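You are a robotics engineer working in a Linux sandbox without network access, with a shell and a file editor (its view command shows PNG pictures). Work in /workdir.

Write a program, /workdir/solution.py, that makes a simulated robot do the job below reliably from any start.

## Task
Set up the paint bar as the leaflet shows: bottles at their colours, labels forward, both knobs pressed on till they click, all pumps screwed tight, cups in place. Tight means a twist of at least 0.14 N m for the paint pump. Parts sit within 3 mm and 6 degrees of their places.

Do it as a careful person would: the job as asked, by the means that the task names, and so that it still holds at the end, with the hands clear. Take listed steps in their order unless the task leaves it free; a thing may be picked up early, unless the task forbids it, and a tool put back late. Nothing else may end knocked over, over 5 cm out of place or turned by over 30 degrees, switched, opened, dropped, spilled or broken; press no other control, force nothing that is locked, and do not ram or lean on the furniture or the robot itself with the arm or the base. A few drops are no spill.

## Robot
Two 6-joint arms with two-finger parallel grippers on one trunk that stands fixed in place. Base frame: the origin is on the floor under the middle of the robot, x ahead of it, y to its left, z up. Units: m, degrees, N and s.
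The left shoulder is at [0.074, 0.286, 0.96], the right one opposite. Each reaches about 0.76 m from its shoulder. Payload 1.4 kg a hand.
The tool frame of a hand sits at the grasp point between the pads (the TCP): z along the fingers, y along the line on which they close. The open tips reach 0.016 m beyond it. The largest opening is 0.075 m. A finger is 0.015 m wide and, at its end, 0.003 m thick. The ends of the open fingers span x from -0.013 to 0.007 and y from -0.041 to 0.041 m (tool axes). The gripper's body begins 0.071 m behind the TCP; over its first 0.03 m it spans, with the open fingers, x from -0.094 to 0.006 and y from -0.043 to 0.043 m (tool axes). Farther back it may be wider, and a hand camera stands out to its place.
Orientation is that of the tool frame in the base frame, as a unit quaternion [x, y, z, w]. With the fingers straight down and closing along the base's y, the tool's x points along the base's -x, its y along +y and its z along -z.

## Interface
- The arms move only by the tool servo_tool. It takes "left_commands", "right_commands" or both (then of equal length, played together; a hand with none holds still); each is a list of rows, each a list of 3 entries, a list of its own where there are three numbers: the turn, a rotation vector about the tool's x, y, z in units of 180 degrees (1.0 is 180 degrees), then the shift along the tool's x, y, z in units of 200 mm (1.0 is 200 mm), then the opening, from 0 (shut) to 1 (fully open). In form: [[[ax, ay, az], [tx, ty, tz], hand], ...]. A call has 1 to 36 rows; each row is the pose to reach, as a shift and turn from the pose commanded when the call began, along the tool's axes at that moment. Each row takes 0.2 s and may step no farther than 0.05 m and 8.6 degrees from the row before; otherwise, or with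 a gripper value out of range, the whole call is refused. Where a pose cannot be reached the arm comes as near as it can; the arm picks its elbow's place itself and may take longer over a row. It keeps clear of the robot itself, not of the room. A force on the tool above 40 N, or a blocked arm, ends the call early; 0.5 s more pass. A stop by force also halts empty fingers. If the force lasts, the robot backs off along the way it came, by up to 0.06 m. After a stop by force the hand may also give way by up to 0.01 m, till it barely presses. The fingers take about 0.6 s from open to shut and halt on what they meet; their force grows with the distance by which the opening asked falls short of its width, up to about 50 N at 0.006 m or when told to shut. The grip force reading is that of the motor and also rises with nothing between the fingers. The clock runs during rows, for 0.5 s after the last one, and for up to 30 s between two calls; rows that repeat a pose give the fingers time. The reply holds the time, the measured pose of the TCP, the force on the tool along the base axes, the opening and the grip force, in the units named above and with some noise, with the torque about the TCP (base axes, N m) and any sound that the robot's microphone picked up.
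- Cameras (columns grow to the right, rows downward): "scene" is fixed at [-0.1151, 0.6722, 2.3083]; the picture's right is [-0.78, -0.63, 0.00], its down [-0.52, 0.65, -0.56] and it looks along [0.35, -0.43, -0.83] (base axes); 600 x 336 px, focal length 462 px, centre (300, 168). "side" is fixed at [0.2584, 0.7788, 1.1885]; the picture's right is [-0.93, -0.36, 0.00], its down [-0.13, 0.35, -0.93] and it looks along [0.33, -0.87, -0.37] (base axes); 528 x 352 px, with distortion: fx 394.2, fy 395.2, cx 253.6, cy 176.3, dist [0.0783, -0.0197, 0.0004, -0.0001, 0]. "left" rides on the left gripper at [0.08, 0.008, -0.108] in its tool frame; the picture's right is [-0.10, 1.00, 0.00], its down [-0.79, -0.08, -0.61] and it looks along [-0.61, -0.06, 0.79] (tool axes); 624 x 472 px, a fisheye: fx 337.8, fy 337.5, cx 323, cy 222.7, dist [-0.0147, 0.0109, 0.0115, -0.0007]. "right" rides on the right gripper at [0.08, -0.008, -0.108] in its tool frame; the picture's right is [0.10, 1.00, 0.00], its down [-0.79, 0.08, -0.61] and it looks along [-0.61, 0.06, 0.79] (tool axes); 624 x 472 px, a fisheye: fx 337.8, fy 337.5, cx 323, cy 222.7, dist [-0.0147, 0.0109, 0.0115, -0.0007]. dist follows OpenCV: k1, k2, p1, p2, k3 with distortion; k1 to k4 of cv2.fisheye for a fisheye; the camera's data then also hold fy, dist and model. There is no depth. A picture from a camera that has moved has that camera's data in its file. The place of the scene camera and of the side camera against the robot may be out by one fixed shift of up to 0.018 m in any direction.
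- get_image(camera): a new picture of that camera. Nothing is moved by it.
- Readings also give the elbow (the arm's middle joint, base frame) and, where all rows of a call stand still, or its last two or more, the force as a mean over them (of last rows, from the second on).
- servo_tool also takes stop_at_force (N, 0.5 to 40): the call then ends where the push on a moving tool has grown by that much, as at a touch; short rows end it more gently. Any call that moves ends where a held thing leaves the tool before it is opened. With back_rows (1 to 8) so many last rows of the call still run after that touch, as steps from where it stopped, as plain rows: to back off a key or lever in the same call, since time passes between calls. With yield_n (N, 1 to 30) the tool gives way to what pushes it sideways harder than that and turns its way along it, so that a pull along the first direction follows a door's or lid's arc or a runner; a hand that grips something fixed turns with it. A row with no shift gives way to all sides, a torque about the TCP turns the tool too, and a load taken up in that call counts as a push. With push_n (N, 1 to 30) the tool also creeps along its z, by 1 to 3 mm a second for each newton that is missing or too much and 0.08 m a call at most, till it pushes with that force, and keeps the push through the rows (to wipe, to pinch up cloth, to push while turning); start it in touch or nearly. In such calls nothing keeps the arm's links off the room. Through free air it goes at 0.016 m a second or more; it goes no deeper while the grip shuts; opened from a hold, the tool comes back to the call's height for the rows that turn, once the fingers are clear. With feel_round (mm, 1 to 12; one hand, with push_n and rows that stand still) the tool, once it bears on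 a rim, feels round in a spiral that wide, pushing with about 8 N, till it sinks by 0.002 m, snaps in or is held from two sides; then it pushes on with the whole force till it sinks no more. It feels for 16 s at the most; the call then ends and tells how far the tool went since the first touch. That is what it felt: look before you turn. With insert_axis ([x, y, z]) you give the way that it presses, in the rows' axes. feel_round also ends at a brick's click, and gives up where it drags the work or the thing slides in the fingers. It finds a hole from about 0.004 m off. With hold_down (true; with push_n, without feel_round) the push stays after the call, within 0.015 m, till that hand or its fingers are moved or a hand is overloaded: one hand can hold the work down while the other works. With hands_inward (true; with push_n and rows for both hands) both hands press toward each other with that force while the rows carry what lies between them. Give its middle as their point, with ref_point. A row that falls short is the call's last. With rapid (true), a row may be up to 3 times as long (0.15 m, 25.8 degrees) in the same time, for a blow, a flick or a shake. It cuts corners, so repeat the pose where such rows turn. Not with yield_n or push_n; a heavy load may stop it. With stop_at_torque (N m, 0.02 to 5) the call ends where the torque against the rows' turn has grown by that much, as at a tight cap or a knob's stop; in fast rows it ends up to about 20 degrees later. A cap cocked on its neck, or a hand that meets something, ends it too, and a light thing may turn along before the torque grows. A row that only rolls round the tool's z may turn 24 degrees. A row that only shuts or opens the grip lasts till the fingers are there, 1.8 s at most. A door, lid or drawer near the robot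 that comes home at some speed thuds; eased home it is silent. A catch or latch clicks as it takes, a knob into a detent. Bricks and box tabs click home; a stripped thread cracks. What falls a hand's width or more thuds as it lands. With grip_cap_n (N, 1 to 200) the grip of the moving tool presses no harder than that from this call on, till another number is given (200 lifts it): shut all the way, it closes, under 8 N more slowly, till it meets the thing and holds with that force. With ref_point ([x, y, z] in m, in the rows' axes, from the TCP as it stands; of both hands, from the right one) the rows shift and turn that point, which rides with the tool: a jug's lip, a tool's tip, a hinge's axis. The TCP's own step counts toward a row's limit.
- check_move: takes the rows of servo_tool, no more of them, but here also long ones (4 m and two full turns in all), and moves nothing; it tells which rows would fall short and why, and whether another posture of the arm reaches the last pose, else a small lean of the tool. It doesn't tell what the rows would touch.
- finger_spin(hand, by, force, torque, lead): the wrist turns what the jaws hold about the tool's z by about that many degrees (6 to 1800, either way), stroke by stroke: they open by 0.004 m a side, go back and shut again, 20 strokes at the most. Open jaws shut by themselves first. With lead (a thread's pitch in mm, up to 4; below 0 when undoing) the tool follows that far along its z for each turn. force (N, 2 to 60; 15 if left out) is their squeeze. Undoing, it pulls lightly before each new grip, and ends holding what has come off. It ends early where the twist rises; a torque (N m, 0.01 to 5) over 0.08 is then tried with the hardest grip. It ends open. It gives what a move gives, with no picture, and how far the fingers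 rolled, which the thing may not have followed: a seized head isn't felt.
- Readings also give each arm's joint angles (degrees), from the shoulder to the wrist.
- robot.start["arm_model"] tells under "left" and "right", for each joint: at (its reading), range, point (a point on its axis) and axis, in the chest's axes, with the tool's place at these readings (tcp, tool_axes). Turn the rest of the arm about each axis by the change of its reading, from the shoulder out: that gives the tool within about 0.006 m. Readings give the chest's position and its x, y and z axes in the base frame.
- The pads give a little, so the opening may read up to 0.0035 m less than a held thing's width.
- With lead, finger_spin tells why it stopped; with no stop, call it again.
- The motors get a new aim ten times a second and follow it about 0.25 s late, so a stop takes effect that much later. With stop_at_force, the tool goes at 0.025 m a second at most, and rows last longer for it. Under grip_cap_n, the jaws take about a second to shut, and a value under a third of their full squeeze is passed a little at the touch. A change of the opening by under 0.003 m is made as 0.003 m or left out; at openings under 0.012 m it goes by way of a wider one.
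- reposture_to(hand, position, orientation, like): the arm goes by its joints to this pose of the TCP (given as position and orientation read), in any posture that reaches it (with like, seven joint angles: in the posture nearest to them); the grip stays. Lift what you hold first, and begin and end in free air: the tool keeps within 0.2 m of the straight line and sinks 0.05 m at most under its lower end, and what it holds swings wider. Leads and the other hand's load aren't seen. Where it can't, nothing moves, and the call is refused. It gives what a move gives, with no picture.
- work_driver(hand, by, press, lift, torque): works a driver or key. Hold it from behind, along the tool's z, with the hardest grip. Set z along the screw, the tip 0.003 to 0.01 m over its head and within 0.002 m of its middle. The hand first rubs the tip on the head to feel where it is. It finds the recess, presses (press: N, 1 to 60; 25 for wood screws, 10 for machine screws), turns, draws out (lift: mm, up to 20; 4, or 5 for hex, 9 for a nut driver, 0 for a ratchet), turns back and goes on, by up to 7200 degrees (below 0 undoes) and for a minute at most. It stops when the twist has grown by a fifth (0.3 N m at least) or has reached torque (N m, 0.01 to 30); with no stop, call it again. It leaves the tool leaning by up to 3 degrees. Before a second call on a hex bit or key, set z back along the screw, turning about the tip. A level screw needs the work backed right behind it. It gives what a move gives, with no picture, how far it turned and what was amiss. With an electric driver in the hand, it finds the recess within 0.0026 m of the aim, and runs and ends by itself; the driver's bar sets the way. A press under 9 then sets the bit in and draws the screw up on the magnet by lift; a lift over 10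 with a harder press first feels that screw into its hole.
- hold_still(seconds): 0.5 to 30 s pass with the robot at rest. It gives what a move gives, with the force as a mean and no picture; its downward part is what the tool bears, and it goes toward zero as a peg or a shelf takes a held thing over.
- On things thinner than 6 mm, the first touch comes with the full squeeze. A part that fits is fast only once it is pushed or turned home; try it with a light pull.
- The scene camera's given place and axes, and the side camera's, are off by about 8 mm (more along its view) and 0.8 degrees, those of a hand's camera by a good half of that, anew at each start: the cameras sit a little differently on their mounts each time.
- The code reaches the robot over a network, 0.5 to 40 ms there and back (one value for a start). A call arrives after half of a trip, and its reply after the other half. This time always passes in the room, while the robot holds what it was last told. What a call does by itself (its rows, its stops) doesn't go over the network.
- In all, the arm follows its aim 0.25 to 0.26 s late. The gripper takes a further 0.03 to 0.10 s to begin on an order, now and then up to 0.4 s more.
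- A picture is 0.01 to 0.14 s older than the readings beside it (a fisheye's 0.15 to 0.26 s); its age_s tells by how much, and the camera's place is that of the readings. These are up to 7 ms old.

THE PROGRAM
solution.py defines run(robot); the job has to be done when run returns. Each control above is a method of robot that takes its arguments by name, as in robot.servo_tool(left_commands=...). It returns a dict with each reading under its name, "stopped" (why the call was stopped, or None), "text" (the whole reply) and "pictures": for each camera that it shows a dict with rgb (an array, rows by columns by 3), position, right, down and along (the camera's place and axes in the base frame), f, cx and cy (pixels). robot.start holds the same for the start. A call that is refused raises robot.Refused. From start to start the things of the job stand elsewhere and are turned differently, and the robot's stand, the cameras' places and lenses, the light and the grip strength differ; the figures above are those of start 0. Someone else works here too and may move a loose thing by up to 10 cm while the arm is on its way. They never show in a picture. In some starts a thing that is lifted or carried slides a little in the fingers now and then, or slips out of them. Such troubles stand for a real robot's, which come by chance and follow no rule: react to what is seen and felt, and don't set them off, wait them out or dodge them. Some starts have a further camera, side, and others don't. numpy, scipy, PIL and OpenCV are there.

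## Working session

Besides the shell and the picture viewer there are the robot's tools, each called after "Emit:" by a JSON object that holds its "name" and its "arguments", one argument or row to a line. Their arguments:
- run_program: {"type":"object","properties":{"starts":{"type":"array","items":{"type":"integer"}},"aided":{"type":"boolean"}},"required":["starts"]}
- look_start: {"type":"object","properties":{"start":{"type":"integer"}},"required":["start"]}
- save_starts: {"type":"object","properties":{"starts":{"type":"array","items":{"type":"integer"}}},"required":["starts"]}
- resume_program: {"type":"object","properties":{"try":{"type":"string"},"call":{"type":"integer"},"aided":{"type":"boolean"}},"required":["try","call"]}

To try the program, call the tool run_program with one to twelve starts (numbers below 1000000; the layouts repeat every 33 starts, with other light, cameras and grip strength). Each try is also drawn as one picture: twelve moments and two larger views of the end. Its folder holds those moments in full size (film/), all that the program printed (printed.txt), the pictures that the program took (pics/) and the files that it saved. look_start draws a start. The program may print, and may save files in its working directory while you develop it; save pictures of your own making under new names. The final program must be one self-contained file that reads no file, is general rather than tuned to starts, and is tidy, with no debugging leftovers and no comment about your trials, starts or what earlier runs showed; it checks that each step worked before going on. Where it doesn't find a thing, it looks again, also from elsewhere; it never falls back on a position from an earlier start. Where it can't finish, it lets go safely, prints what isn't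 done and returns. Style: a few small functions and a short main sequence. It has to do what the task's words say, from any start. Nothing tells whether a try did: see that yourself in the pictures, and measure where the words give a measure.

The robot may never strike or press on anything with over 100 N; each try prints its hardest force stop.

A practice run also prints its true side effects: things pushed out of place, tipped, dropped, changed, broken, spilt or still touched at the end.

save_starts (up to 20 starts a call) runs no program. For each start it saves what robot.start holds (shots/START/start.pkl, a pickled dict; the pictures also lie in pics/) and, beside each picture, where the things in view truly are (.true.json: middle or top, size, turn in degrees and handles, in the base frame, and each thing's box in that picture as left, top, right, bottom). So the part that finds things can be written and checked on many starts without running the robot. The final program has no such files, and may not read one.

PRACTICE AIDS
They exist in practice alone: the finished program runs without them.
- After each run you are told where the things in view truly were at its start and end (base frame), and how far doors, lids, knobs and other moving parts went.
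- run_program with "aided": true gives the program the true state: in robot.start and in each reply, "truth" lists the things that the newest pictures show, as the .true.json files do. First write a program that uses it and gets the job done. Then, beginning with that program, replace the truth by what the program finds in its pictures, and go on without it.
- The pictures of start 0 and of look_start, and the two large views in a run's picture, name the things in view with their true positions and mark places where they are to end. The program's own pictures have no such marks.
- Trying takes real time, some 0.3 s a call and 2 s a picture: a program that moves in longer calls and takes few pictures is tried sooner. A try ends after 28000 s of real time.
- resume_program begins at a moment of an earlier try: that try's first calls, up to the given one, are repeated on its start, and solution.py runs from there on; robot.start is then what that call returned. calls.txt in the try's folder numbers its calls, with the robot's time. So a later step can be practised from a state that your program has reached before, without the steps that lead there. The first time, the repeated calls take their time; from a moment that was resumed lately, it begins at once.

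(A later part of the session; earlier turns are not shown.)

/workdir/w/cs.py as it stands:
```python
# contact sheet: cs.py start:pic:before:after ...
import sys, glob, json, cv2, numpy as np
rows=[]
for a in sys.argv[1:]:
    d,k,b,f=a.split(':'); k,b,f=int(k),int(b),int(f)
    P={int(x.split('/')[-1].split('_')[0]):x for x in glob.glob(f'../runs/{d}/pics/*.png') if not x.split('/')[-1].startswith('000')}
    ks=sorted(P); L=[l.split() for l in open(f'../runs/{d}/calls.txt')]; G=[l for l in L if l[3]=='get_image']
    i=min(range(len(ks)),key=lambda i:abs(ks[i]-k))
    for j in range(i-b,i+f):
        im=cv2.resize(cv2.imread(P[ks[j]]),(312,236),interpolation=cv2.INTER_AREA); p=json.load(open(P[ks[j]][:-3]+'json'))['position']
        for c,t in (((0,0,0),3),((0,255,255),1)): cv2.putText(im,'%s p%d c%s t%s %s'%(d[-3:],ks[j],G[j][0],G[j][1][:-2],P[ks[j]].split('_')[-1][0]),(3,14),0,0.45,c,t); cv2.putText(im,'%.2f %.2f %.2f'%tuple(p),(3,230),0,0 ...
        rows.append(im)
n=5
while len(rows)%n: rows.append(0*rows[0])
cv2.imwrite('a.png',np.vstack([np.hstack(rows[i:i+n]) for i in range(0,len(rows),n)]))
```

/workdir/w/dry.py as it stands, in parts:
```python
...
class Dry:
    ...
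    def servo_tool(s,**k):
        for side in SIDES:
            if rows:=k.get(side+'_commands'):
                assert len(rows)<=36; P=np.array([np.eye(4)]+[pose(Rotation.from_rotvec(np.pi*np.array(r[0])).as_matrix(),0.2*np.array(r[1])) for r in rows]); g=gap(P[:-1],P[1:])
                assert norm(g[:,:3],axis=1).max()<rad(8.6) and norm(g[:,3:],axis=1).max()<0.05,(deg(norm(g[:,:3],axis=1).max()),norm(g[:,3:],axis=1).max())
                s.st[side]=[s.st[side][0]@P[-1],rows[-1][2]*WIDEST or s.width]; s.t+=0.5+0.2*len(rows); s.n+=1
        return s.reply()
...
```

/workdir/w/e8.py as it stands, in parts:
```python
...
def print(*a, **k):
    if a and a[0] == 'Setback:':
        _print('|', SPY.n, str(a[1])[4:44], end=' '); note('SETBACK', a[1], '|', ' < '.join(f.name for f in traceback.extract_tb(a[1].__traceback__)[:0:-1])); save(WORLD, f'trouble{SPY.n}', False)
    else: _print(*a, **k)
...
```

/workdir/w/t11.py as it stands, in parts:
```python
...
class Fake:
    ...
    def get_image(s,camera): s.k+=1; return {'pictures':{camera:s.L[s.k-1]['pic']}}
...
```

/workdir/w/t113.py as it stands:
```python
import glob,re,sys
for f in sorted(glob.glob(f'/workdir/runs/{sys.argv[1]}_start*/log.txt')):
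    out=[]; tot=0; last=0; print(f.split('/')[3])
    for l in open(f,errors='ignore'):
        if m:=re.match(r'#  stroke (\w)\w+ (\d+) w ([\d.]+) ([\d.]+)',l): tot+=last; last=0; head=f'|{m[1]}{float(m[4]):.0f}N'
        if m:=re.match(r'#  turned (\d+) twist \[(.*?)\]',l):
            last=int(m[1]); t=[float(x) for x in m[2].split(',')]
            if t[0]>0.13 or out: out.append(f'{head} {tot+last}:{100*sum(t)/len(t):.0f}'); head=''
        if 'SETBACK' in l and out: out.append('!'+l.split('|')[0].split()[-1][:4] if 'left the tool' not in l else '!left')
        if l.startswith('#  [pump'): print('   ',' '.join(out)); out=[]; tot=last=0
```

```bash
cd /workdir/w; python cs.py 037_start150:937:3:12; sed -n 868,916p ../runs/037_start150/calls.txt | tr '\n' ';'
```

```text
868 1211.7 s servo_tool;869 1211.7 s get_image;870 1212.8 s servo_tool;871 1212.8 s get_image;872 1213.9 s servo_tool;873 1216.1 s servo_tool;874 1222.6 s servo_tool;875 1228.9 s servo_tool;876 1230.7 s servo_tool;877 1231.8 s servo_tool;878 1232.5 s servo_tool;879 1232.5 s get_image;880 1233.6 s servo_tool;881 1233.6 s get_image;882 1234.7 s servo_tool;883 1236.1 s servo_tool;884 1236.8 s servo_tool;885 1236.8 s get_image;886 1241.8 s servo_tool;887 1242.6 s servo_tool;888 1243.9 s servo_tool;889 1248.1 s servo_tool;890 1248.8 s servo_tool;891 1248.8 s get_image;892 1250.2 s servo_tool;893 1250.9 s servo_tool;894 1250.9 s get_image;895 1252.2 s servo_tool;896 1253.5 s servo_tool;897 1256.1 s servo_tool;898 1258.6 s servo_tool;899 1261.1 s servo_tool;900 1263.7 s servo_tool;901 1266.2 s servo_tool;902 1266.9 s servo_tool;903 1267.7 s servo_tool;904 1268.6 s servo_tool;905 1269.5 s servo_tool;906 1270.8 s servo_tool;907 1276.8 s servo_tool;908 1280.5 s servo_tool;909 1281.2 s servo_tool;910 1281.2 s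 get_image;911 1289.7 s servo_tool;912 1291.4 s servo_tool;913 1294.3 s servo_tool;914 1295.1 s servo_tool;915 1295.1 s get_image;916 1296.3 s servo_tool;
```

View /workdir/w/a.png

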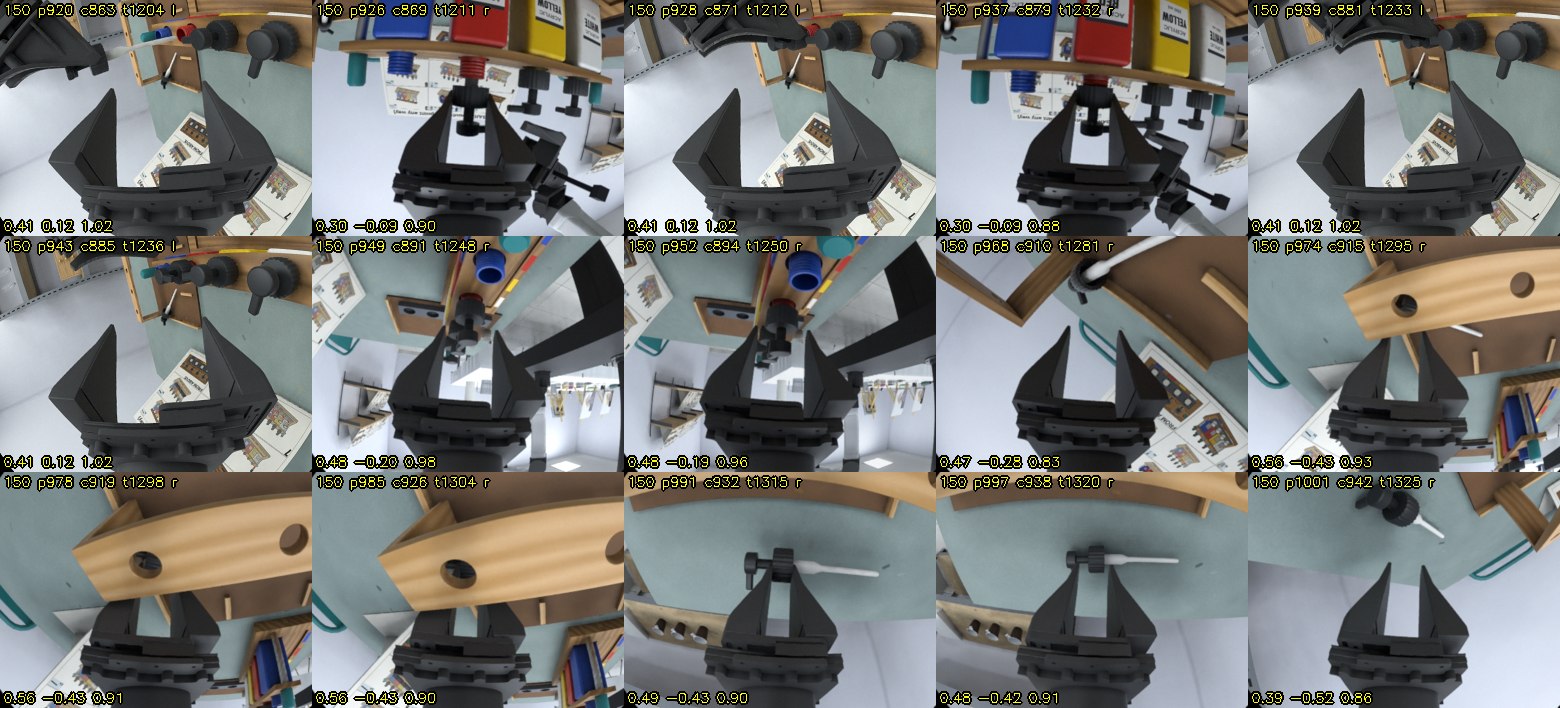

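```bash
cd /workdir; cat > solution.py <<'E'
import numpy as np
from scipy.spatial.transform import Rotation as R
def T(r):
    M=np.eye(4); M[:3,:3]=R.from_quat(r['right_orientation']).as_matrix(); M[:3,3]=r['right_position']; return M
def run(robot):
    np.set_printoptions(suppress=True, precision=4, linewidth=200)
    s=robot.start; T0=T(s)
    def pump(tag):
        r=robot.get_image(camera='right')
        tr=[t for t in r.get('truth',[]) if 'pump' in t['name'] and t['centre'][2]>0.83]
        t=min(tr,key=lambda t:np.linalg.norm(np.array(t['centre'][:2])-T0[:2,3]))
        print(tag,t); return t
    def show(tag,r,p):
        M=T(r); F=np.array(r['right_contact_force'])
        print(tag, 'yaw %.1f'%np.degrees(R.from_matrix(M[:3,:3]@T0[:3,:3].T).as_rotvec()[2]), M[:3,3], F, r['right_ft_torque'], r['right_width'], r['right_grasp_force'], r['right_joint angles'], r['stopped'], r.get('heard'))
    t=pump('start'); p=T0[:3,3]+T0[:3,2]*0.012
    print(T0); show('s',s,p)
    robot.get_image(camera='left')
    cur=T0
    for k in range(1,7):
        D=np.eye(4); D[:3,:3]=R.from_rotvec([0,0,-np.radians(10)]).as_matrix(); D[:3,3]=p-D[:3,:3]@p
        new=D@cur; S=np.linalg.inv(cur)@new; cur=new
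        rv=R.from_matrix(S[:3,:3]).as_rotvec()/np.pi; tt=S[:3,3]/0.2
        r=robot.servo_tool(right_commands=[[list(rv*f),list(tt*f),0] for f in (0.33,0.67,1,1)])
        show(10*k,r,p)
        if k%2==0: pump(k)
E
```

```text
(no output)
```

Emit:
{"name": "resume_program", "arguments": {
  "try": "037_start150",
  "call": 900,
  "aided": true
}}

```text
start 150: the program ran to its end; ended at 1271 s after 11 calls; force stops 0; side effects: pb pump2 is still touched; pb pump0 is still touched; picture: runs/039_start150/film.png
truly, at the start (base frame, m): paint bar base middle [0.444, -0.053, 0.816], turned -160.0 degrees; white paint bottle middle [0.576, 0.295, 0.814], turned 176.0 degrees; portion cup middle [0.42, 0.35, 0.762], turned 80.0 degrees; yellow paint bottle middle [0.485, 0.275, 0.814], turned -94.0 degrees; portion cup middle [0.41, 0.283, 0.762], turned -90.0 degrees; red paint bottle middle [0.575, 0.363, 0.814], turned -87.0 degrees; portion cup middle [0.34, 0.363, 0.762], turned -90.0 degrees; blue paint bottle middle [0.485, 0.363, 0.814], turned -96.0 degrees; portion cup middle [0.312, 0.262, 0.762], turned 22.0 degrees; neck plate middle [0.459, -0.247, 0.758], turned 3.0 degrees; cup rail middle [0.46, 0.187, 0.754], turned 0.0 degrees; paint pump middle [0.32, -0.389, 0.751], turned -77.0 degrees; paint pump middle [0.434, -0.411, 0.823], turned 3.0 degrees; paint pump middle [0.52, -0.443, 0.761], turned -152.0 degrees; paint pump middle [0.577, -0.33, 0.762], turned -142.0 degrees; post knob middle [0.311, -0.332, 0.755], turned -19.0 degrees
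truly, at the end (base frame, m): paint bar base middle [0.41, -0.031, 0.816], turned -90.0 degrees; white paint bottle middle [0.44, 0.068, 0.816], turned -91.0 degrees; portion cup middle [0.42, 0.35, 0.762], turned 80.0 degrees; yellow paint bottle middle [0.443, 0.002, 0.817], turned -88.0 degrees; portion cup middle [0.41, 0.283, 0.762], turned -90.0 degrees; red paint bottle middle [0.441, -0.062, 0.817], turned -89.0 degrees; portion cup middle [0.34, 0.363, 0.762], turned -90.0 degrees; blue paint bottle middle [0.442, -0.13, 0.816], turned -91.0 degrees; portion cup middle [0.312, 0.262, 0.762], turned 22.0 degrees; neck plate middle [0.442, -0.03, 0.862], turned 90.0 degrees; cup rail middle [0.46, 0.187, 0.754], turned 0.0 degrees; paint pump middle [0.446, -0.002, 0.843], turned 34.0 degrees; paint pump middle [0.445, 0.067, 0.842], turned 74.0 degrees; paint pump middle [0.441, -0.067, 0.848], turned 5.0 degrees; paint pump middle [0.577, -0.33, 0.762], turned -142.0 degrees; post knob middle [0.442, -0.174, 0.881], turned -124.0 degrees
start {'name': 'paint pump', 'centre': [0.446, -0.067, 0.848], 'size': [0.033, 0.044, 0.143], 'yaw': 53.0, 'tilt': 0, 'foot_top_z': [0.776, 0.919]}
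[[-0.7687  0.2682  0.5807  0.4317]
 [ 0.2319  0.9629 -0.1378 -0.0515]
 [-0.5961  0.0287 -0.8024  0.9   ]
 [ 0.      0.      0.      1.    ]]
s yaw 0.0 [ 0.4317 -0.0515  0.9   ] [-1.5 -1.5  2.5] [-0.08, -0.07, 0.06] 0.0316 25.7 [40.2, 25.2, 0.0, 95.0, 35.9, 118.7, 50.1] None None
10 yaw -9.9 [ 0.4305 -0.0498  0.8991] [ 0.5 -0.8  2.9] [0.06, 0.02, 0.0] 0.0316 26.3 [41.2, 28.9, 0.0, 89.1, 44.4, 122.3, 62.1] None None
20 yaw -19.9 [ 0.4302 -0.0483  0.8978] [-0.5 -1.3  2.8] [0.07, 0.0, 0.05] 0.0316 26.5 [41.8, 33.3, 0.0, 81.8, 54.3, 124.4, 74.4] None None
2 {'name': 'paint pump', 'centre': [0.444, -0.068, 0.847], 'size': [0.033, 0.044, 0.143], 'yaw': 33.0, 'tilt': 0, 'foot_top_z': [0.776, 0.919]}
30 yaw -29.5 [ 0.4294 -0.0472  0.8969] [-2.6 -1.4  1. ] [0.33, -0.4, 0.35] 0.0316 25.5 [42.2, 38.2, 0.0, 73.7, 64.9, 125.6, 86.7] None None
40 yaw -39.5 [ 0.429  -0.0462  0.8958] [-3.2 -2.3  1.2] [0.35, -0.38, 0.28] 0.0316 26.4 [42.4, 44.2, 0.0, 63.9, 76.6, 125.7, 99.2] None None
4 {'name': 'paint pump', 'centre': [0.441, -0.067, 0.848], 'size': [0.033, 0.044, 0.143], 'yaw': 14.0, 'tilt': 2, 'foot_top_z': [0.776, 0.92]}
50 yaw -48.3 [ 0.4302 -0.0456  0.8948] [-5.2 -3.8  2.1] [0.11, 0.07, -0.05] 0.0316 26.0 [42.3, 49.7, 0.0, 54.7, 86.2, 124.7, 109.8] None None
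60 yaw -48.3 [ 0.4302 -0.0455  0.8946] [-5.  -4.6  2.9] [0.15, 0.08, -0.02] 0.0316 25.7 [42.3, 49.7, 0.0, 54.7, 86.2, 124.7, 109.8] None None
6 {'name': 'paint pump', 'centre': [0.441, -0.067, 0.848], 'size': [0.033, 0.044, 0.143], 'yaw': 5.0, 'tilt': 2, 'foot_top_z': [0.776, 0.92]}
```

```bash
cd /workdir/w; ls ../runs/039_start150/pics ../runs/039_start150/film; for r in 030 031 032; do python t113.py $r; done | cut -c1-150; python - <<'E'
import cv2, glob, numpy as np
fs=sorted(glob.glob('../runs/039_start150/pics/*.png'))
print(fs)
ims=[cv2.resize(cv2.imread(f),(624,472)) for f in fs if 'left' in f or 'right' in f][-6:]
while len(ims)<6: ims.append(0*ims[0])
cv2.imwrite('a.png',np.vstack([np.hstack(ims[:3]),np.hstack(ims[3:])]))
E
```

```text
../runs/039_start150/film:
00_0s.png
01_35s.png
02_89s.png
03_152s.png
04_219s.png
05_303s.png
06_416s.png
07_580s.png
08_762s.png
09_942s.png
10_1104s.png
11_1271s.png

../runs/039_start150/pics:
960_right.json
960_right.png
961_left.json
961_left.png
964_right.json
964_right.png
967_right.json
967_right.png
970_right.json
970_right.png
030_start110
    |l17N 720:23  750:21 |l16N 780:17  810:19  835:32
    |l18N 730:36
    |l16N 720:18 |r14N 750:29
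    |r16N 710:18  740:9 !some |r18N 770:66
030_start111
    |l14N 710:17  735:18  760:28
    |r15N 730:27
    |r15N 710:19  740:16 !some |r14N 770:33
    |r14N 720:21  745:37
030_start112
    |l17N 730:35
    |l16N 720:23  750:36
    |l16N 730:27
    |l17N 720:24  745:26
030_start113
    |l15N 710:18  735:20 !some |r15N 765:20  795:5 |r14N 825:13  855:5  885:15 !left |l14N 915:4 !left |l15N 945:58
    |r15N 720:21  750:31
    |r15N 720:24  750:34
    |r15N 725:23  750:24
030_start114
    |r15N 720:18 |l15N 750:28
    |r15N 750:24  780:48
    |r16N 765:29
    |r16N 730:27  760:31
030_start115
    |l14N 740:17  770:17 |l16N 800:8  830:50
    |r17N 730:11  760:16  785:19  810:11 |r17N 840:29
    |r17N 720:21 |r16N 750:23  780:17 |r15N 810:18  840:6 !left |r17N 870:23  900:50
030_start116
    |l14N 710:15 |l17N 740:20  770:28
    |r17N 720:21 |l16N 750:10  780:17  810:13  840:25 !left |l17N 870:25  895:29
    |r16N 710:16  735:21  760:21 |r16N 790:19  820:26
    |r17N 720:25  750:18 !some !some |r16N 780:14  810:44
030_start117
    |l16N 705:13  730:23 |l14N 760:27
    |r14N 720:21  750:46
    |r17N 730:35
    |r17N 720:22  750:13 |r15N 780:14  805:23  830:26
030_start118
    |l15N 730:25  760:13 |r15N 790:27
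    |r16N 720:21  750:11 |r15N 780:12  810:17  840:69
    |r16N 720:23 |r15N 750:31
    |r15N 710:18  740:20 !pump |r15N 770:69
030_start119
    |r15N 710:19  735:22
    |r16N 710:17  735:34
    |r16N 715:20  740:7 !some |r16N 770:28
    |r15N 705:14  730:27 |r16N 760:16  790:12 !left |r15N 820:28
031_start120
    |l26N 720:23 |l26N 750:14  780:73
    |l26N 720:22  750:13 |l31N 780:17  810:21 |l26N 835:46
    |l32N 710:15 |r25N 740:46
    |r26N 710:15  740:40
031_start121
    |r26N 710:16  740:52
    |r26N 720:23 |r26N 750:24  780:92
    |r26N 730:50
    |r25N 720:26  750:45
031_start122
    |r29N 720:25  750:90
    |r29N 715:19  740:44
    |r30N 710:17 |r30N 740:28
    |r28N 720:27  750:51
031_start123
    |l26N 710:15 |l28N 740:44
    |l27N 720:13 |r28N 750:53
    |r28N 720:24 |r27N 750:37
    |r27N 700:12  730:43
031_start124
    |l27N 720:24  750:25
    |l27N 720:23  750:18 |l26N 780:50
    |r26N 720:20  750:42
    |r26N 715:19  740:22
031_start125
    |l26N 730:18 |r28N 760:51
    |r27N 710:17 |r28N 740:38
    |r27N 720:24 |r28N 750:17  780:87
    |r28N 725:28
031_start126
    |l27N 720:23  750:57
    |l27N 730:28
    |r27N 720:21  750:116
    |r26N 720:24  750:47
031_start127
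    |l26N 730:47
    |l25N 710:12  735:27
    |r26N 710:19  740:26
    |r26N 720:20  750:44
031_start128
    |r28N 710:14 |l28N 740:39
    |r27N 720:24 |r28N 750:29
    |r27N 720:22 |r29N 750:4  780:104
    |r27N 710:18 |r28N 740:31
031_start129
    |l26N 730:36
    |l25N 730:30
    |l27N 710:16  740:32
    |r27N 710:13  740:40
032_start130
    |l27N 710:14 |l28N 720:25
    |l27N 730:27
    |r27N 710:18  720:25  730:50
    |r26N 710:16  720:25
032_start131
    |r28N 730:23  740:51
    |r27N 710:17 |r28N 720:21  730:38
    |r29N 710:19  720:27
    |r27N 720:22  730:35
032_start132
    |l30N 720:25  730:45
    |r29N 720:25
    |r26N 720:20 |r30N 730:41
    |r29N 720:25  730:39
032_start133
    |l31N 710:18  720:25
    |r31N 730:54
    |r31N 720:23 |r31N 730:66
    |r26N 730:52
032_start134
    |l29N 720:20 |r30N 730:48
    |r30N 720:23  730:32
    |r29N 720:23 |r30N 730:48
    |r29N 720:24  730:28
032_start135
    |l31N 720:19  730:32
    |l30N 730:49
    |r30N 720:24  730:36
    |r30N 730:39
032_start136
    |l27N 710:15 |l28N 720:25
    |l28N 730:28
    |r30N 710:16  720:23  730:61
    |r28N 710:19  720:24  730:38
032_start137
    |r28N 710:15  720:22  730:20 |l28N 740:54
    |l29N 710:17 |r28N 720:20  730:18  740:44
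    |r28N 730:31
    |r28N 730:30
032_start138
    |r27N 720:20 |l25N 730:16  740:52
    |r26N 730:18  740:55
    |r27N 720:24  730:51
    |r26N 710:15  720:23 |r27N 730:34
032_start139
    |l28N 730:59
    |l26N 720:24  730:38
    |l27N 710:17  720:23  730:39
    |l26N 710:17  720:27
['../runs/039_start150/pics/960_right.png', '../runs/039_start150/pics/961_left.png', '../runs/039_start150/pics/964_right.png', '../runs/039_start150/pics/967_right.png', '../runs/039_start150/pics/970_right.png']
```

View /workdir/w/a.png

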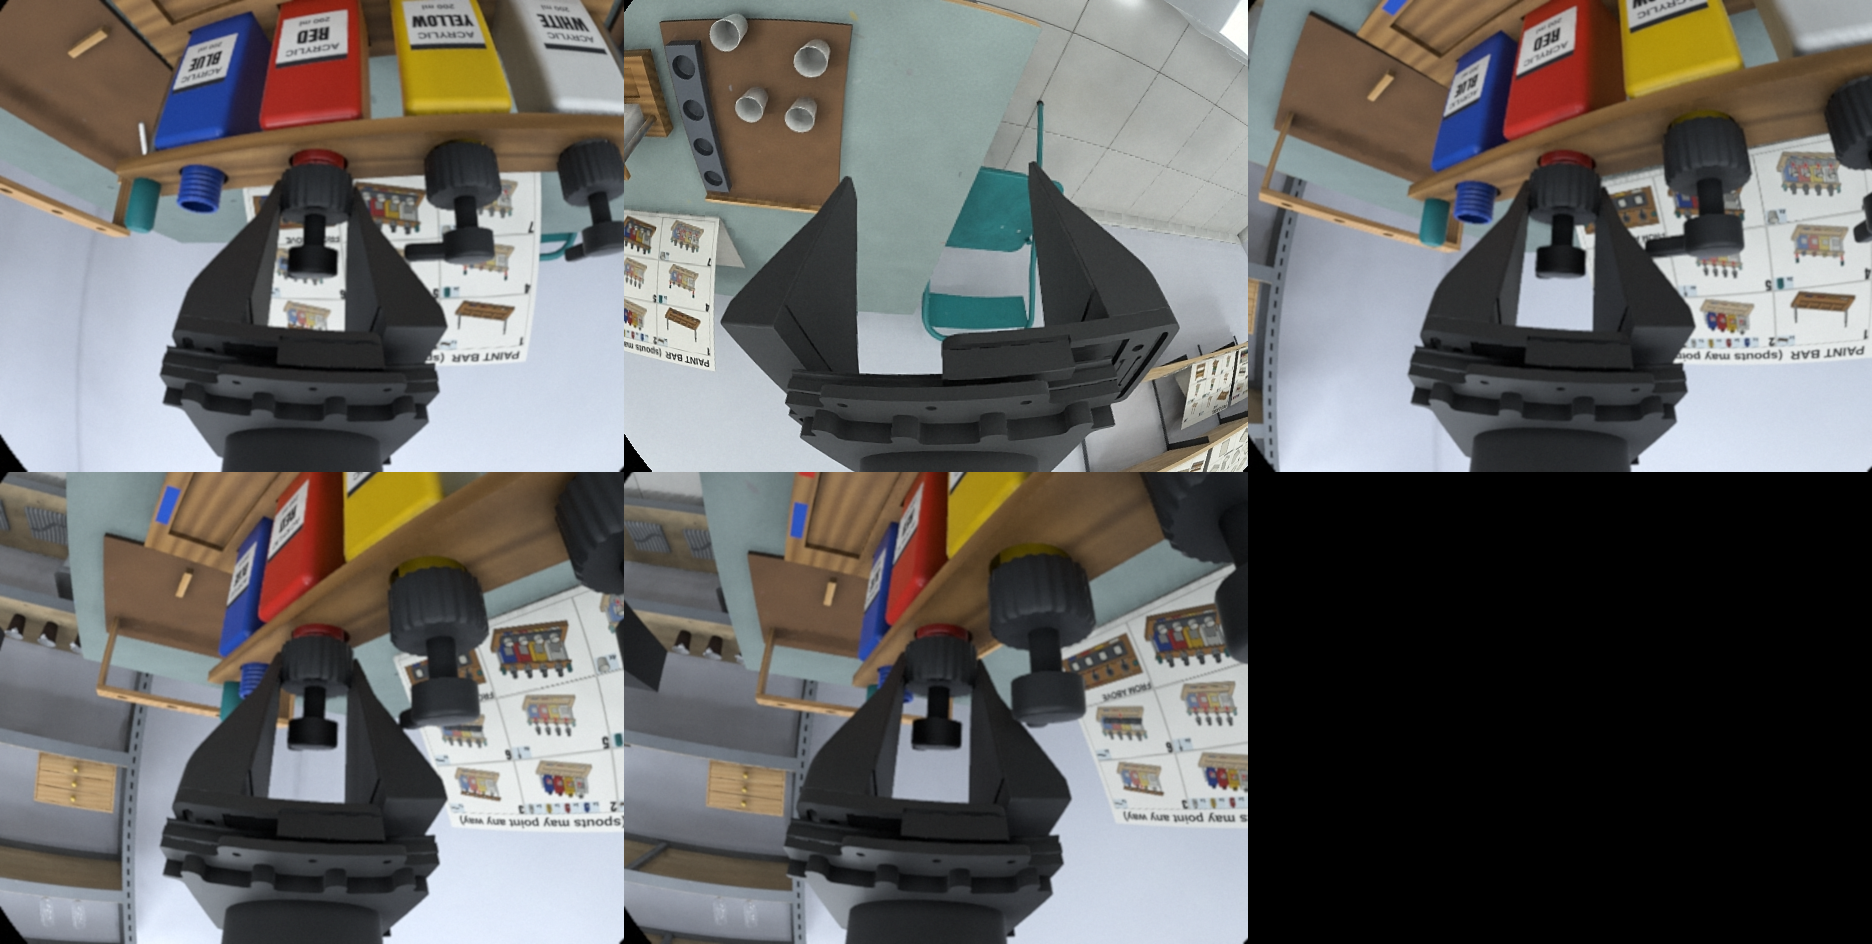

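```bash
cd /workdir; grep -n "def plan_stroke" -A48 src/70_planning.py; grep -n "PUMP\b" -B1 -A4 src/20_shapes.py; grep -n "pump" src/50_finding.py src/70_planning.py src/30_views.py; grep -n "def spout" -A22 src/50_finding.py; grep -n "^SIGNS" -A6 src/50_finding.py
```

```text
148:def plan_stroke(world, thing, grips, way, lift):
149-    """The grip with which the thing can be moved farthest along a way from where it is, and that part of the way."""
150-    best = NO_PLAN
151-    for arm in world.arms:
152-        some = grips[assorted(world, rate(world, arm, thing, thing.pose[None], grips, lift)[0] + grips["cost"], 60)]
153-        shut = some.copy()
154-        shut["opening"] = some["width"]
155-        ending, passing = (rate(world, arm, thing, way, each, 0.01, np.inf) for each in (some, shut))
156-        passing[1:][abs(np.diff(arm.joints.solve(way[:, None] @ some["pose"]), axis=0)).max(-1) > 0.4] = np.inf
157-        fits = np.logical_and.accumulate(passing < 4) & (ending < 4)
158-        costs = np.where(fits, np.arange(len(way))[::-1, None] + own_costs(world, some) + ending + ending[0], np.inf)[1:]
159-        if costs.size and costs.min() < best.cost:
160-            last, grip = np.unravel_index(costs.argmin(), costs.shape)
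161-            best = Plan(costs.min(), arm, some[grip], way[:last + 2])
162-    return best
163-
164-
165-class Router:
166-    """Finds a way for an arm between two postures, by straight legs between a few stops; with a load, in the given grip."""
167-
168-    def __init__(self, world, arm, ends, load, grip):
169-        self.arm, self.rng, self.solids = arm, world.rng, world.obstacles(arm, load)
170-        self.ends, self.edge, self.load, self.grip, self.margin = np.array(ends), world.edge, load, grip, 0.02
171-        self.level = load and load.name not in ("knob", "pump") and lean(self.carried(self.ends)).max() < 0.5
172-        self.end_centres, radii = self.balls(self.ends)
173-        self.end_room = clearance(self.solids, self.end_centres, radii)
174-
175-    def carried(self, qs):
176-        return self.arm.joints.place(qs) @ inv(self.grip["pose"])
177-
178-    def upright(self, qs):
179-        """The nearest joint readings at which the load does not lean."""
180-        axis = self.carried(qs)[..., :3, 2]
181-        turn = unit(np.cross(axis, UP)) * np.arccos(np.clip(axis[..., 2:], -1, 1))
182-        return self.arm.joints.solve(nudged(self.arm.joints.place(qs), np.concatenate([turn, 0 * turn], -1)))
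183-
184-    def balls(self, qs):
185-        if not self.load:
186-            return self.arm.balls(qs)
187-        (centres, radii), skin = self.arm.balls(qs, self.grip["width"]), self.load.shape.skin[::1 + len(self.load.shape.skin) // 90]
188-        return np.concatenate([centres, apply(self.carried(qs), skin)], 1), np.r_[radii, 0 * skin[:, 0]]
189-
190-    def free(self, qs):
191-        """Whether the postures keep a margin, which may shrink towards what the two ends have."""
192-        centres, radii = self.balls(qs)
193-        near_ends = np.minimum(0.7 * self.end_room, self.end_room - 0.002) + 7 * self.margin * norm(centres[:, None] - self.end_centres, axis=-1)
194-        fits = (clearance(self.solids, centres, radii) > np.minimum(near_ends.min(1), self.margin)).all(1)
195-        return fits & (self.arm.joints.room(qs) > min(rad(1), self.arm.joints.room(self.ends).min() - 0.01))
196-
155-KNOB = Shape([rod("teal", 18.4, -14.5, 14.5)])
156:PUMP = Shape([rod("white", 6, -107.5, -40), rod("white", 12, -33, -9), rod("black", 33, -9, 9),
157-              rod("black", 9, 9, 24.5), rod("black", 21, 24.5, 35.3)], bulges=[Prism("black", 20, 9, 26, 35, 17.5)])
158-RACK = Shape([Prism("wood", 292, 40, 97.5, 105, crisp=True)] + [Prism("wood", 8, 40, 0, 97.5, x) for x in (-142, 142)],
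159-             [rod(None, 15.4, 105, 105, x) for x in (-109, -36.3, 36.3, 109)])
160-LIP = Shape([Prism("wood", 8, 250, 6, 16, 163)])
src/50_finding.py:117:    """Above zero where the pump's spout shows black between lighter flanks, below where something else shows there.
src/50_finding.py:118:    Where a pump or an arm is behind it, black tells nothing."""
src/50_finding.py:135:SIGNS = {"knob": (pose(rot(0, [0, np.pi])), one_by_one(end_sign)), "pump": (turns(36), spout_signs),
src/50_finding.py:137:FACES = {"knob": (0, 0, -1), "pump": (0, 0, 1), **dict.fromkeys(COLOURS, (0, -1, 0))}
src/70_planning.py:48:    """The shift by which a thing is first raised: a pump that hangs or leans is drawn out along its tube."""
src/70_planning.py:49:    if thing.name == "pump" and lean(thing.pose) < 1:
src/70_planning.py:51:    return UP * (0.01 if thing.name in ("pump", "knob") else 0.03)
src/70_planning.py:70:    A pump lies with its spout aside, but unless this is strict, it may be laid so that it rolls over."""
src/70_planning.py:72:    if thing.name == "pump":
src/70_planning.py:171:        self.level = load and load.name not in ("knob", "pump") and lean(self.carried(self.ends)).max() < 0.5
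116:def spout_signs(view, poses, others):
117-    """Above zero where the pump's spout shows black between lighter flanks, below where something else shows there.
118-    Where a pump or an arm is behind it, black tells nothing."""
119-    eye, line = view.camera[:3, 3], apply(poses, np.linspace((0.015, 0, 0.031), (0.025, 0, 0.031), 5))
120-    points = line + np.multiply.outer((0, 0.009, -0.009, 0.003, -0.003), unit(np.cross(eye - line, poses[:, None, :3, 0])))
121-    dark = [(PUMP, poses[0])] + [each for each in others if each[0] is PUMP or isinstance(each[0], Balls)]
122-    clear = unhidden(eye, (2.5 * points - 1.5 * eye).reshape(-1, 3), dark).reshape(points.shape[:-1])
123-    tints = tint(view.colours(view.pixels(points[:3])), view.table) - PAINT_MEAN[PAINT["black"]]
124-    middle, *flanks = np.clip(3.2 - 5 * tints[..., 2], 0, 1) * np.clip(2 - 10 * norm(tints[..., :2], axis=-1), 0, 1)
125-    blot = np.minimum(middle, (flanks * clear[1:3]).sum(0) / np.maximum(clear[1:3].sum(0), 1))
126-    seen = view.sees(line.reshape(-1, 3), others).reshape(middle.shape) & clear[3:].all(0)
127-    return (seen * (middle - 0.35 - 0.65 * blot)).mean(1) * (0.4 + abs(unit(eye - poses[0, :3, 3]) @ poses[0, :3, 2]))
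128-
129-
130-def one_by_one(sign):
131-    return lambda view, poses, others: np.array([sign(view, T, others) for T in poses])
132-
133-
134-# The ways round that the outline does not tell apart, and the sign that does.
135-SIGNS = {"knob": (pose(rot(0, [0, np.pi])), one_by_one(end_sign)), "pump": (turns(36), spout_signs),
136-         **dict.fromkeys(COLOURS, (turns(4), one_by_one(label_sign)))}
137-FACES = {"knob": (0, 0, -1), "pump": (0, 0, 1), **dict.fromkeys(COLOURS, (0, -1, 0))}
138-
135:SIGNS = {"knob": (pose(rot(0, [0, np.pi])), one_by_one(end_sign)), "pump": (turns(36), spout_signs),
136-         **dict.fromkeys(COLOURS, (turns(4), one_by_one(label_sign)))}
137-FACES = {"knob": (0, 0, -1), "pump": (0, 0, 1), **dict.fromkeys(COLOURS, (0, -1, 0))}
138-
139-
```

```bash
cd /workdir; sed -n 1,125p src/40_belief.py | grep -n "class Frame" -A45; grep -n "class Shape" -A45 src/20_shapes.py; cat w/t120.py
```

```text
38:class Frame:
39-    """Something that rides on its parent, or stands in the room, at a pose that is not known exactly."""
40-
41-    def __init__(self, belief, parent, local, cov):
42-        self.belief, self.parent, self.local = belief, parent, local
43-        belief.enrol(self, cov)
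44-
45-    @property
46-    def pose(self):
47-        return self.parent.pose @ self.local if self.parent else self.local
48-
49-    def correct(self, step):
50-        self.local = nudged(self.local, step)
51-
52-    def slope(self, point):
53-        """How the errors nudge a frame that rides on this one at the point."""
54-        slope = self.parent.slope(point) if self.parent else np.zeros((6, len(self.belief.cov)))
55-        R = self.parent.pose[:3, :3] if self.parent else np.eye(3)
56-        slope[:, self.block] += np.block([[R, 0 * R], [np.cross(R.T, point - self.pose[:3, 3]).T, R]])
57-        return slope
58-
59-    def loosen(self, cov, keep=1.0):
60-        """Adds doubt that is given in the room's axes."""
61-        R = np.kron(np.eye(2), self.parent.pose[:3, :3] if self.parent else np.eye(3))
62-        self.belief.loosen(self, R.T @ cov @ R, keep)
63-
64-    def put(self, parent, T, cov):
65-        """Starts afresh at a pose in the room."""
66-        self.parent, self.local = parent, inv(parent.pose) @ T if parent else T
67-        self.loosen(cov, keep=0.0)
68-
69-
70-class Joints:
71-    """Where an arm truly is: its stand and its joints' zeros are off, it sags, it has slack, and its turret has play."""
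72-
73-    ZERO, SAG = rad([0.3, 0.5, 0.5, 2.8, 1.8, 2.8]), rad([0, 0.06, 0.15, 0.4, 0.4, 0.1])
74-    SLACK, PLAY = rad(0.12), rad(0.14)
75-
76-    def __init__(self, belief, side, q):
77-        self.belief, self.side, self.q, self.lag, self.errors = belief, side, q, 0.0, np.zeros(18)
78-        self.stand = Frame(belief, None, at(*shoulder(side)), spread(0.5, (6, 4, 3)))
79-        belief.enrol(self, np.diag(np.r_[self.ZERO, self.SAG, np.full(6, self.SLACK)]) ** 2)
80-        self.correct(0)
81-
82-    def overreach(self, q):
83-        """An arm whose wrist is far off its zero reads the less truly, the more it is stretched out."""
97:class Shape:
98-    """Solids and marks make the outline that is sought in pictures; bulges only take up room."""
99-
100-    def __init__(self, solids, marks=(), bulges=()):
101-        self.solids, self.marks, self.bulk = solids, marks, (*solids, *bulges)
102-        self.skin = corners = np.concatenate([s.ring(z)[::2] for s in self.bulk for z in np.linspace(s.z0, s.z1, int(2 + 25 * (s.z1 - s.z0)))])
103-        self.centre = (corners.min(0) + corners.max(0)) / 2
104-        self.half = (corners.max(0) - corners.min(0)) / 2
105-
106-    def edges(self, eye):
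107-        parts = [e for prism in (*self.solids, *self.marks) for e in prism.edges(eye)]
108-        points, tangents, outwards = (np.concatenate([np.broadcast_to(e[k], e[0].shape) for e in parts]) for k in range(3))
109-        paints = np.concatenate([np.full(len(e[0]), PAINT.get(e[3], -1)) for e in parts])
110-        return points, tangents, outwards, paints
111-
112-    def distance(self, points):
113-        return np.min([s.distance(points) for s in self.bulk], 0)
114-
115-    def hides(self, eye, points):
116-        return np.any([s.hides(eye, points) for s in self.solids], 0)
117-
118-
119-class Fingers:
120-    """The outline of the two fingers as the hand's own camera sees it."""
121-
122-    LINES = (((5.2, 3.5, 14), (5.2, 6.35, -2), (0, 1, 0), 8), ((5.2, 6.7, -8), (5.3, 19.05, -38), (0, 1, 0), 8),
123-             ((-4.8, 0, 13), (-11.8, 0, 6), (0, -1, 0), 8), ((-19.7, 0.3, -2), (-40.5, 1.7, -25), (0, -1, 0), 8),
124-             ((5.2, 0.7, 15.7), (5.2, 2, 15.7), (0.5, 0, 1), 2))
125-
126-    def __init__(self, width):
127-        self.width, self.centre, self.half = width, np.zeros(3), np.zeros(3)
128-
129-    def edges(self, eye):
130-        rows = [np.array([(a + share * np.subtract(b, a)) / 1e3 + (0, self.width / 2, 0), unit(np.subtract(b, a)), out]) * (1, way, 1)
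131-                for a, b, out, count in self.LINES for share in np.linspace(0.12, 0.88, count) for way in (1, -1)]
132-        return *np.swapaxes(rows, 0, 1), np.full(len(rows), PAINT["black"])
133-
134-    def hides(self, eye, points):
135-        return np.zeros(len(points), bool)
136-
137-
138-COLOURS = ("white", "yellow", "red", "blue")
139-STATIONS = (-99, -33, 33, 99)
140-POSTS = (-143, 143)
141-BACK_ROW, FRONT_ROW = 31, -27.5
142-
# loose fits of seated cups in the pictures of 033/147
from vis import *
import json
from sv import getview
d='/workdir/runs/033_start147/pics/'
B=at(0.400,-0.080,TABLE,-np.pi/2)
seats=[s for s in SEATS if s.name=='cup']
def view(n):
    f=[x for x in os.listdir(d) if x.startswith(f'{n}_') and x.endswith('png')][0]
    p=json.load(open(d+f[:-3]+'json')); p['rgb']=cv2.imread(d+f)[...,::-1]; side=f.split('_')[1][:-4]
    W=ck(32,130,'survey'); v=View(p,0.075 if n<1500 and n!=1432 else 0.037,W.arms[side=='right'].mount); v.camera=read_camera(p); v.table=TAB[side]; return v
TAB={s:np.median([table_colour(cv2.imread(d+f)[...,::-1]) for f in sorted([x for x in os.listdir(d) if x.endswith(s+'.png')],key=lambda x:int(x.split('_')[0]))[:9]],0) for s in SIDES}
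fixed=[(KINDS[s.name].shape,B@s.poses[0]) for s in SEATS if s.name not in('cup','pump')]
ims=[]
for n in (1432,1448,1451,1473,1476,1512,1521,1528):
    v=view(n); cups=[(CUP,B@s.poses[0]) for s in seats[:3]]
    for D in (camdoubt(v,B,0.05,0.012),camdoubt(v,B,0.01,0.004)):
        f=fit(v,BASE,B,D,fixed+cups); v.camera=B@inv(f.pose)@v.camera
    out='%d base %.2f/%d'%(n,f.support,f.count); items=[(BASE,B,(0,255,0))]
    for k,s in enumerate(seats[:3]):
        P=B@s.poses[0]; oth=[(BASE,B)]+fixed+[c for j,c in enumerate(cups) if j!=k]
        for turn in (2,8):
            g=fit(v,CUP,P,spread(turn,(2,2,3)),oth); h=(apply(g.pose,CUP.skin)-apply(P,CUP.skin))[:,2].max()
            out+=' %s %.2f/%d h%.1f t%.0f'%('|' if turn==2 else ',',g.support,g.count,1e3*h,deg(lean(g.pose)))
        items.append((CUP,g.pose,(0,0,255)))
    print(out); ims.append(draw(v,items,1.2,fixed)[:300])
cv2.imwrite('a.png',np.vstack([np.hstack(ims[i:i+2]) for i in range(0,8,2)]))
```

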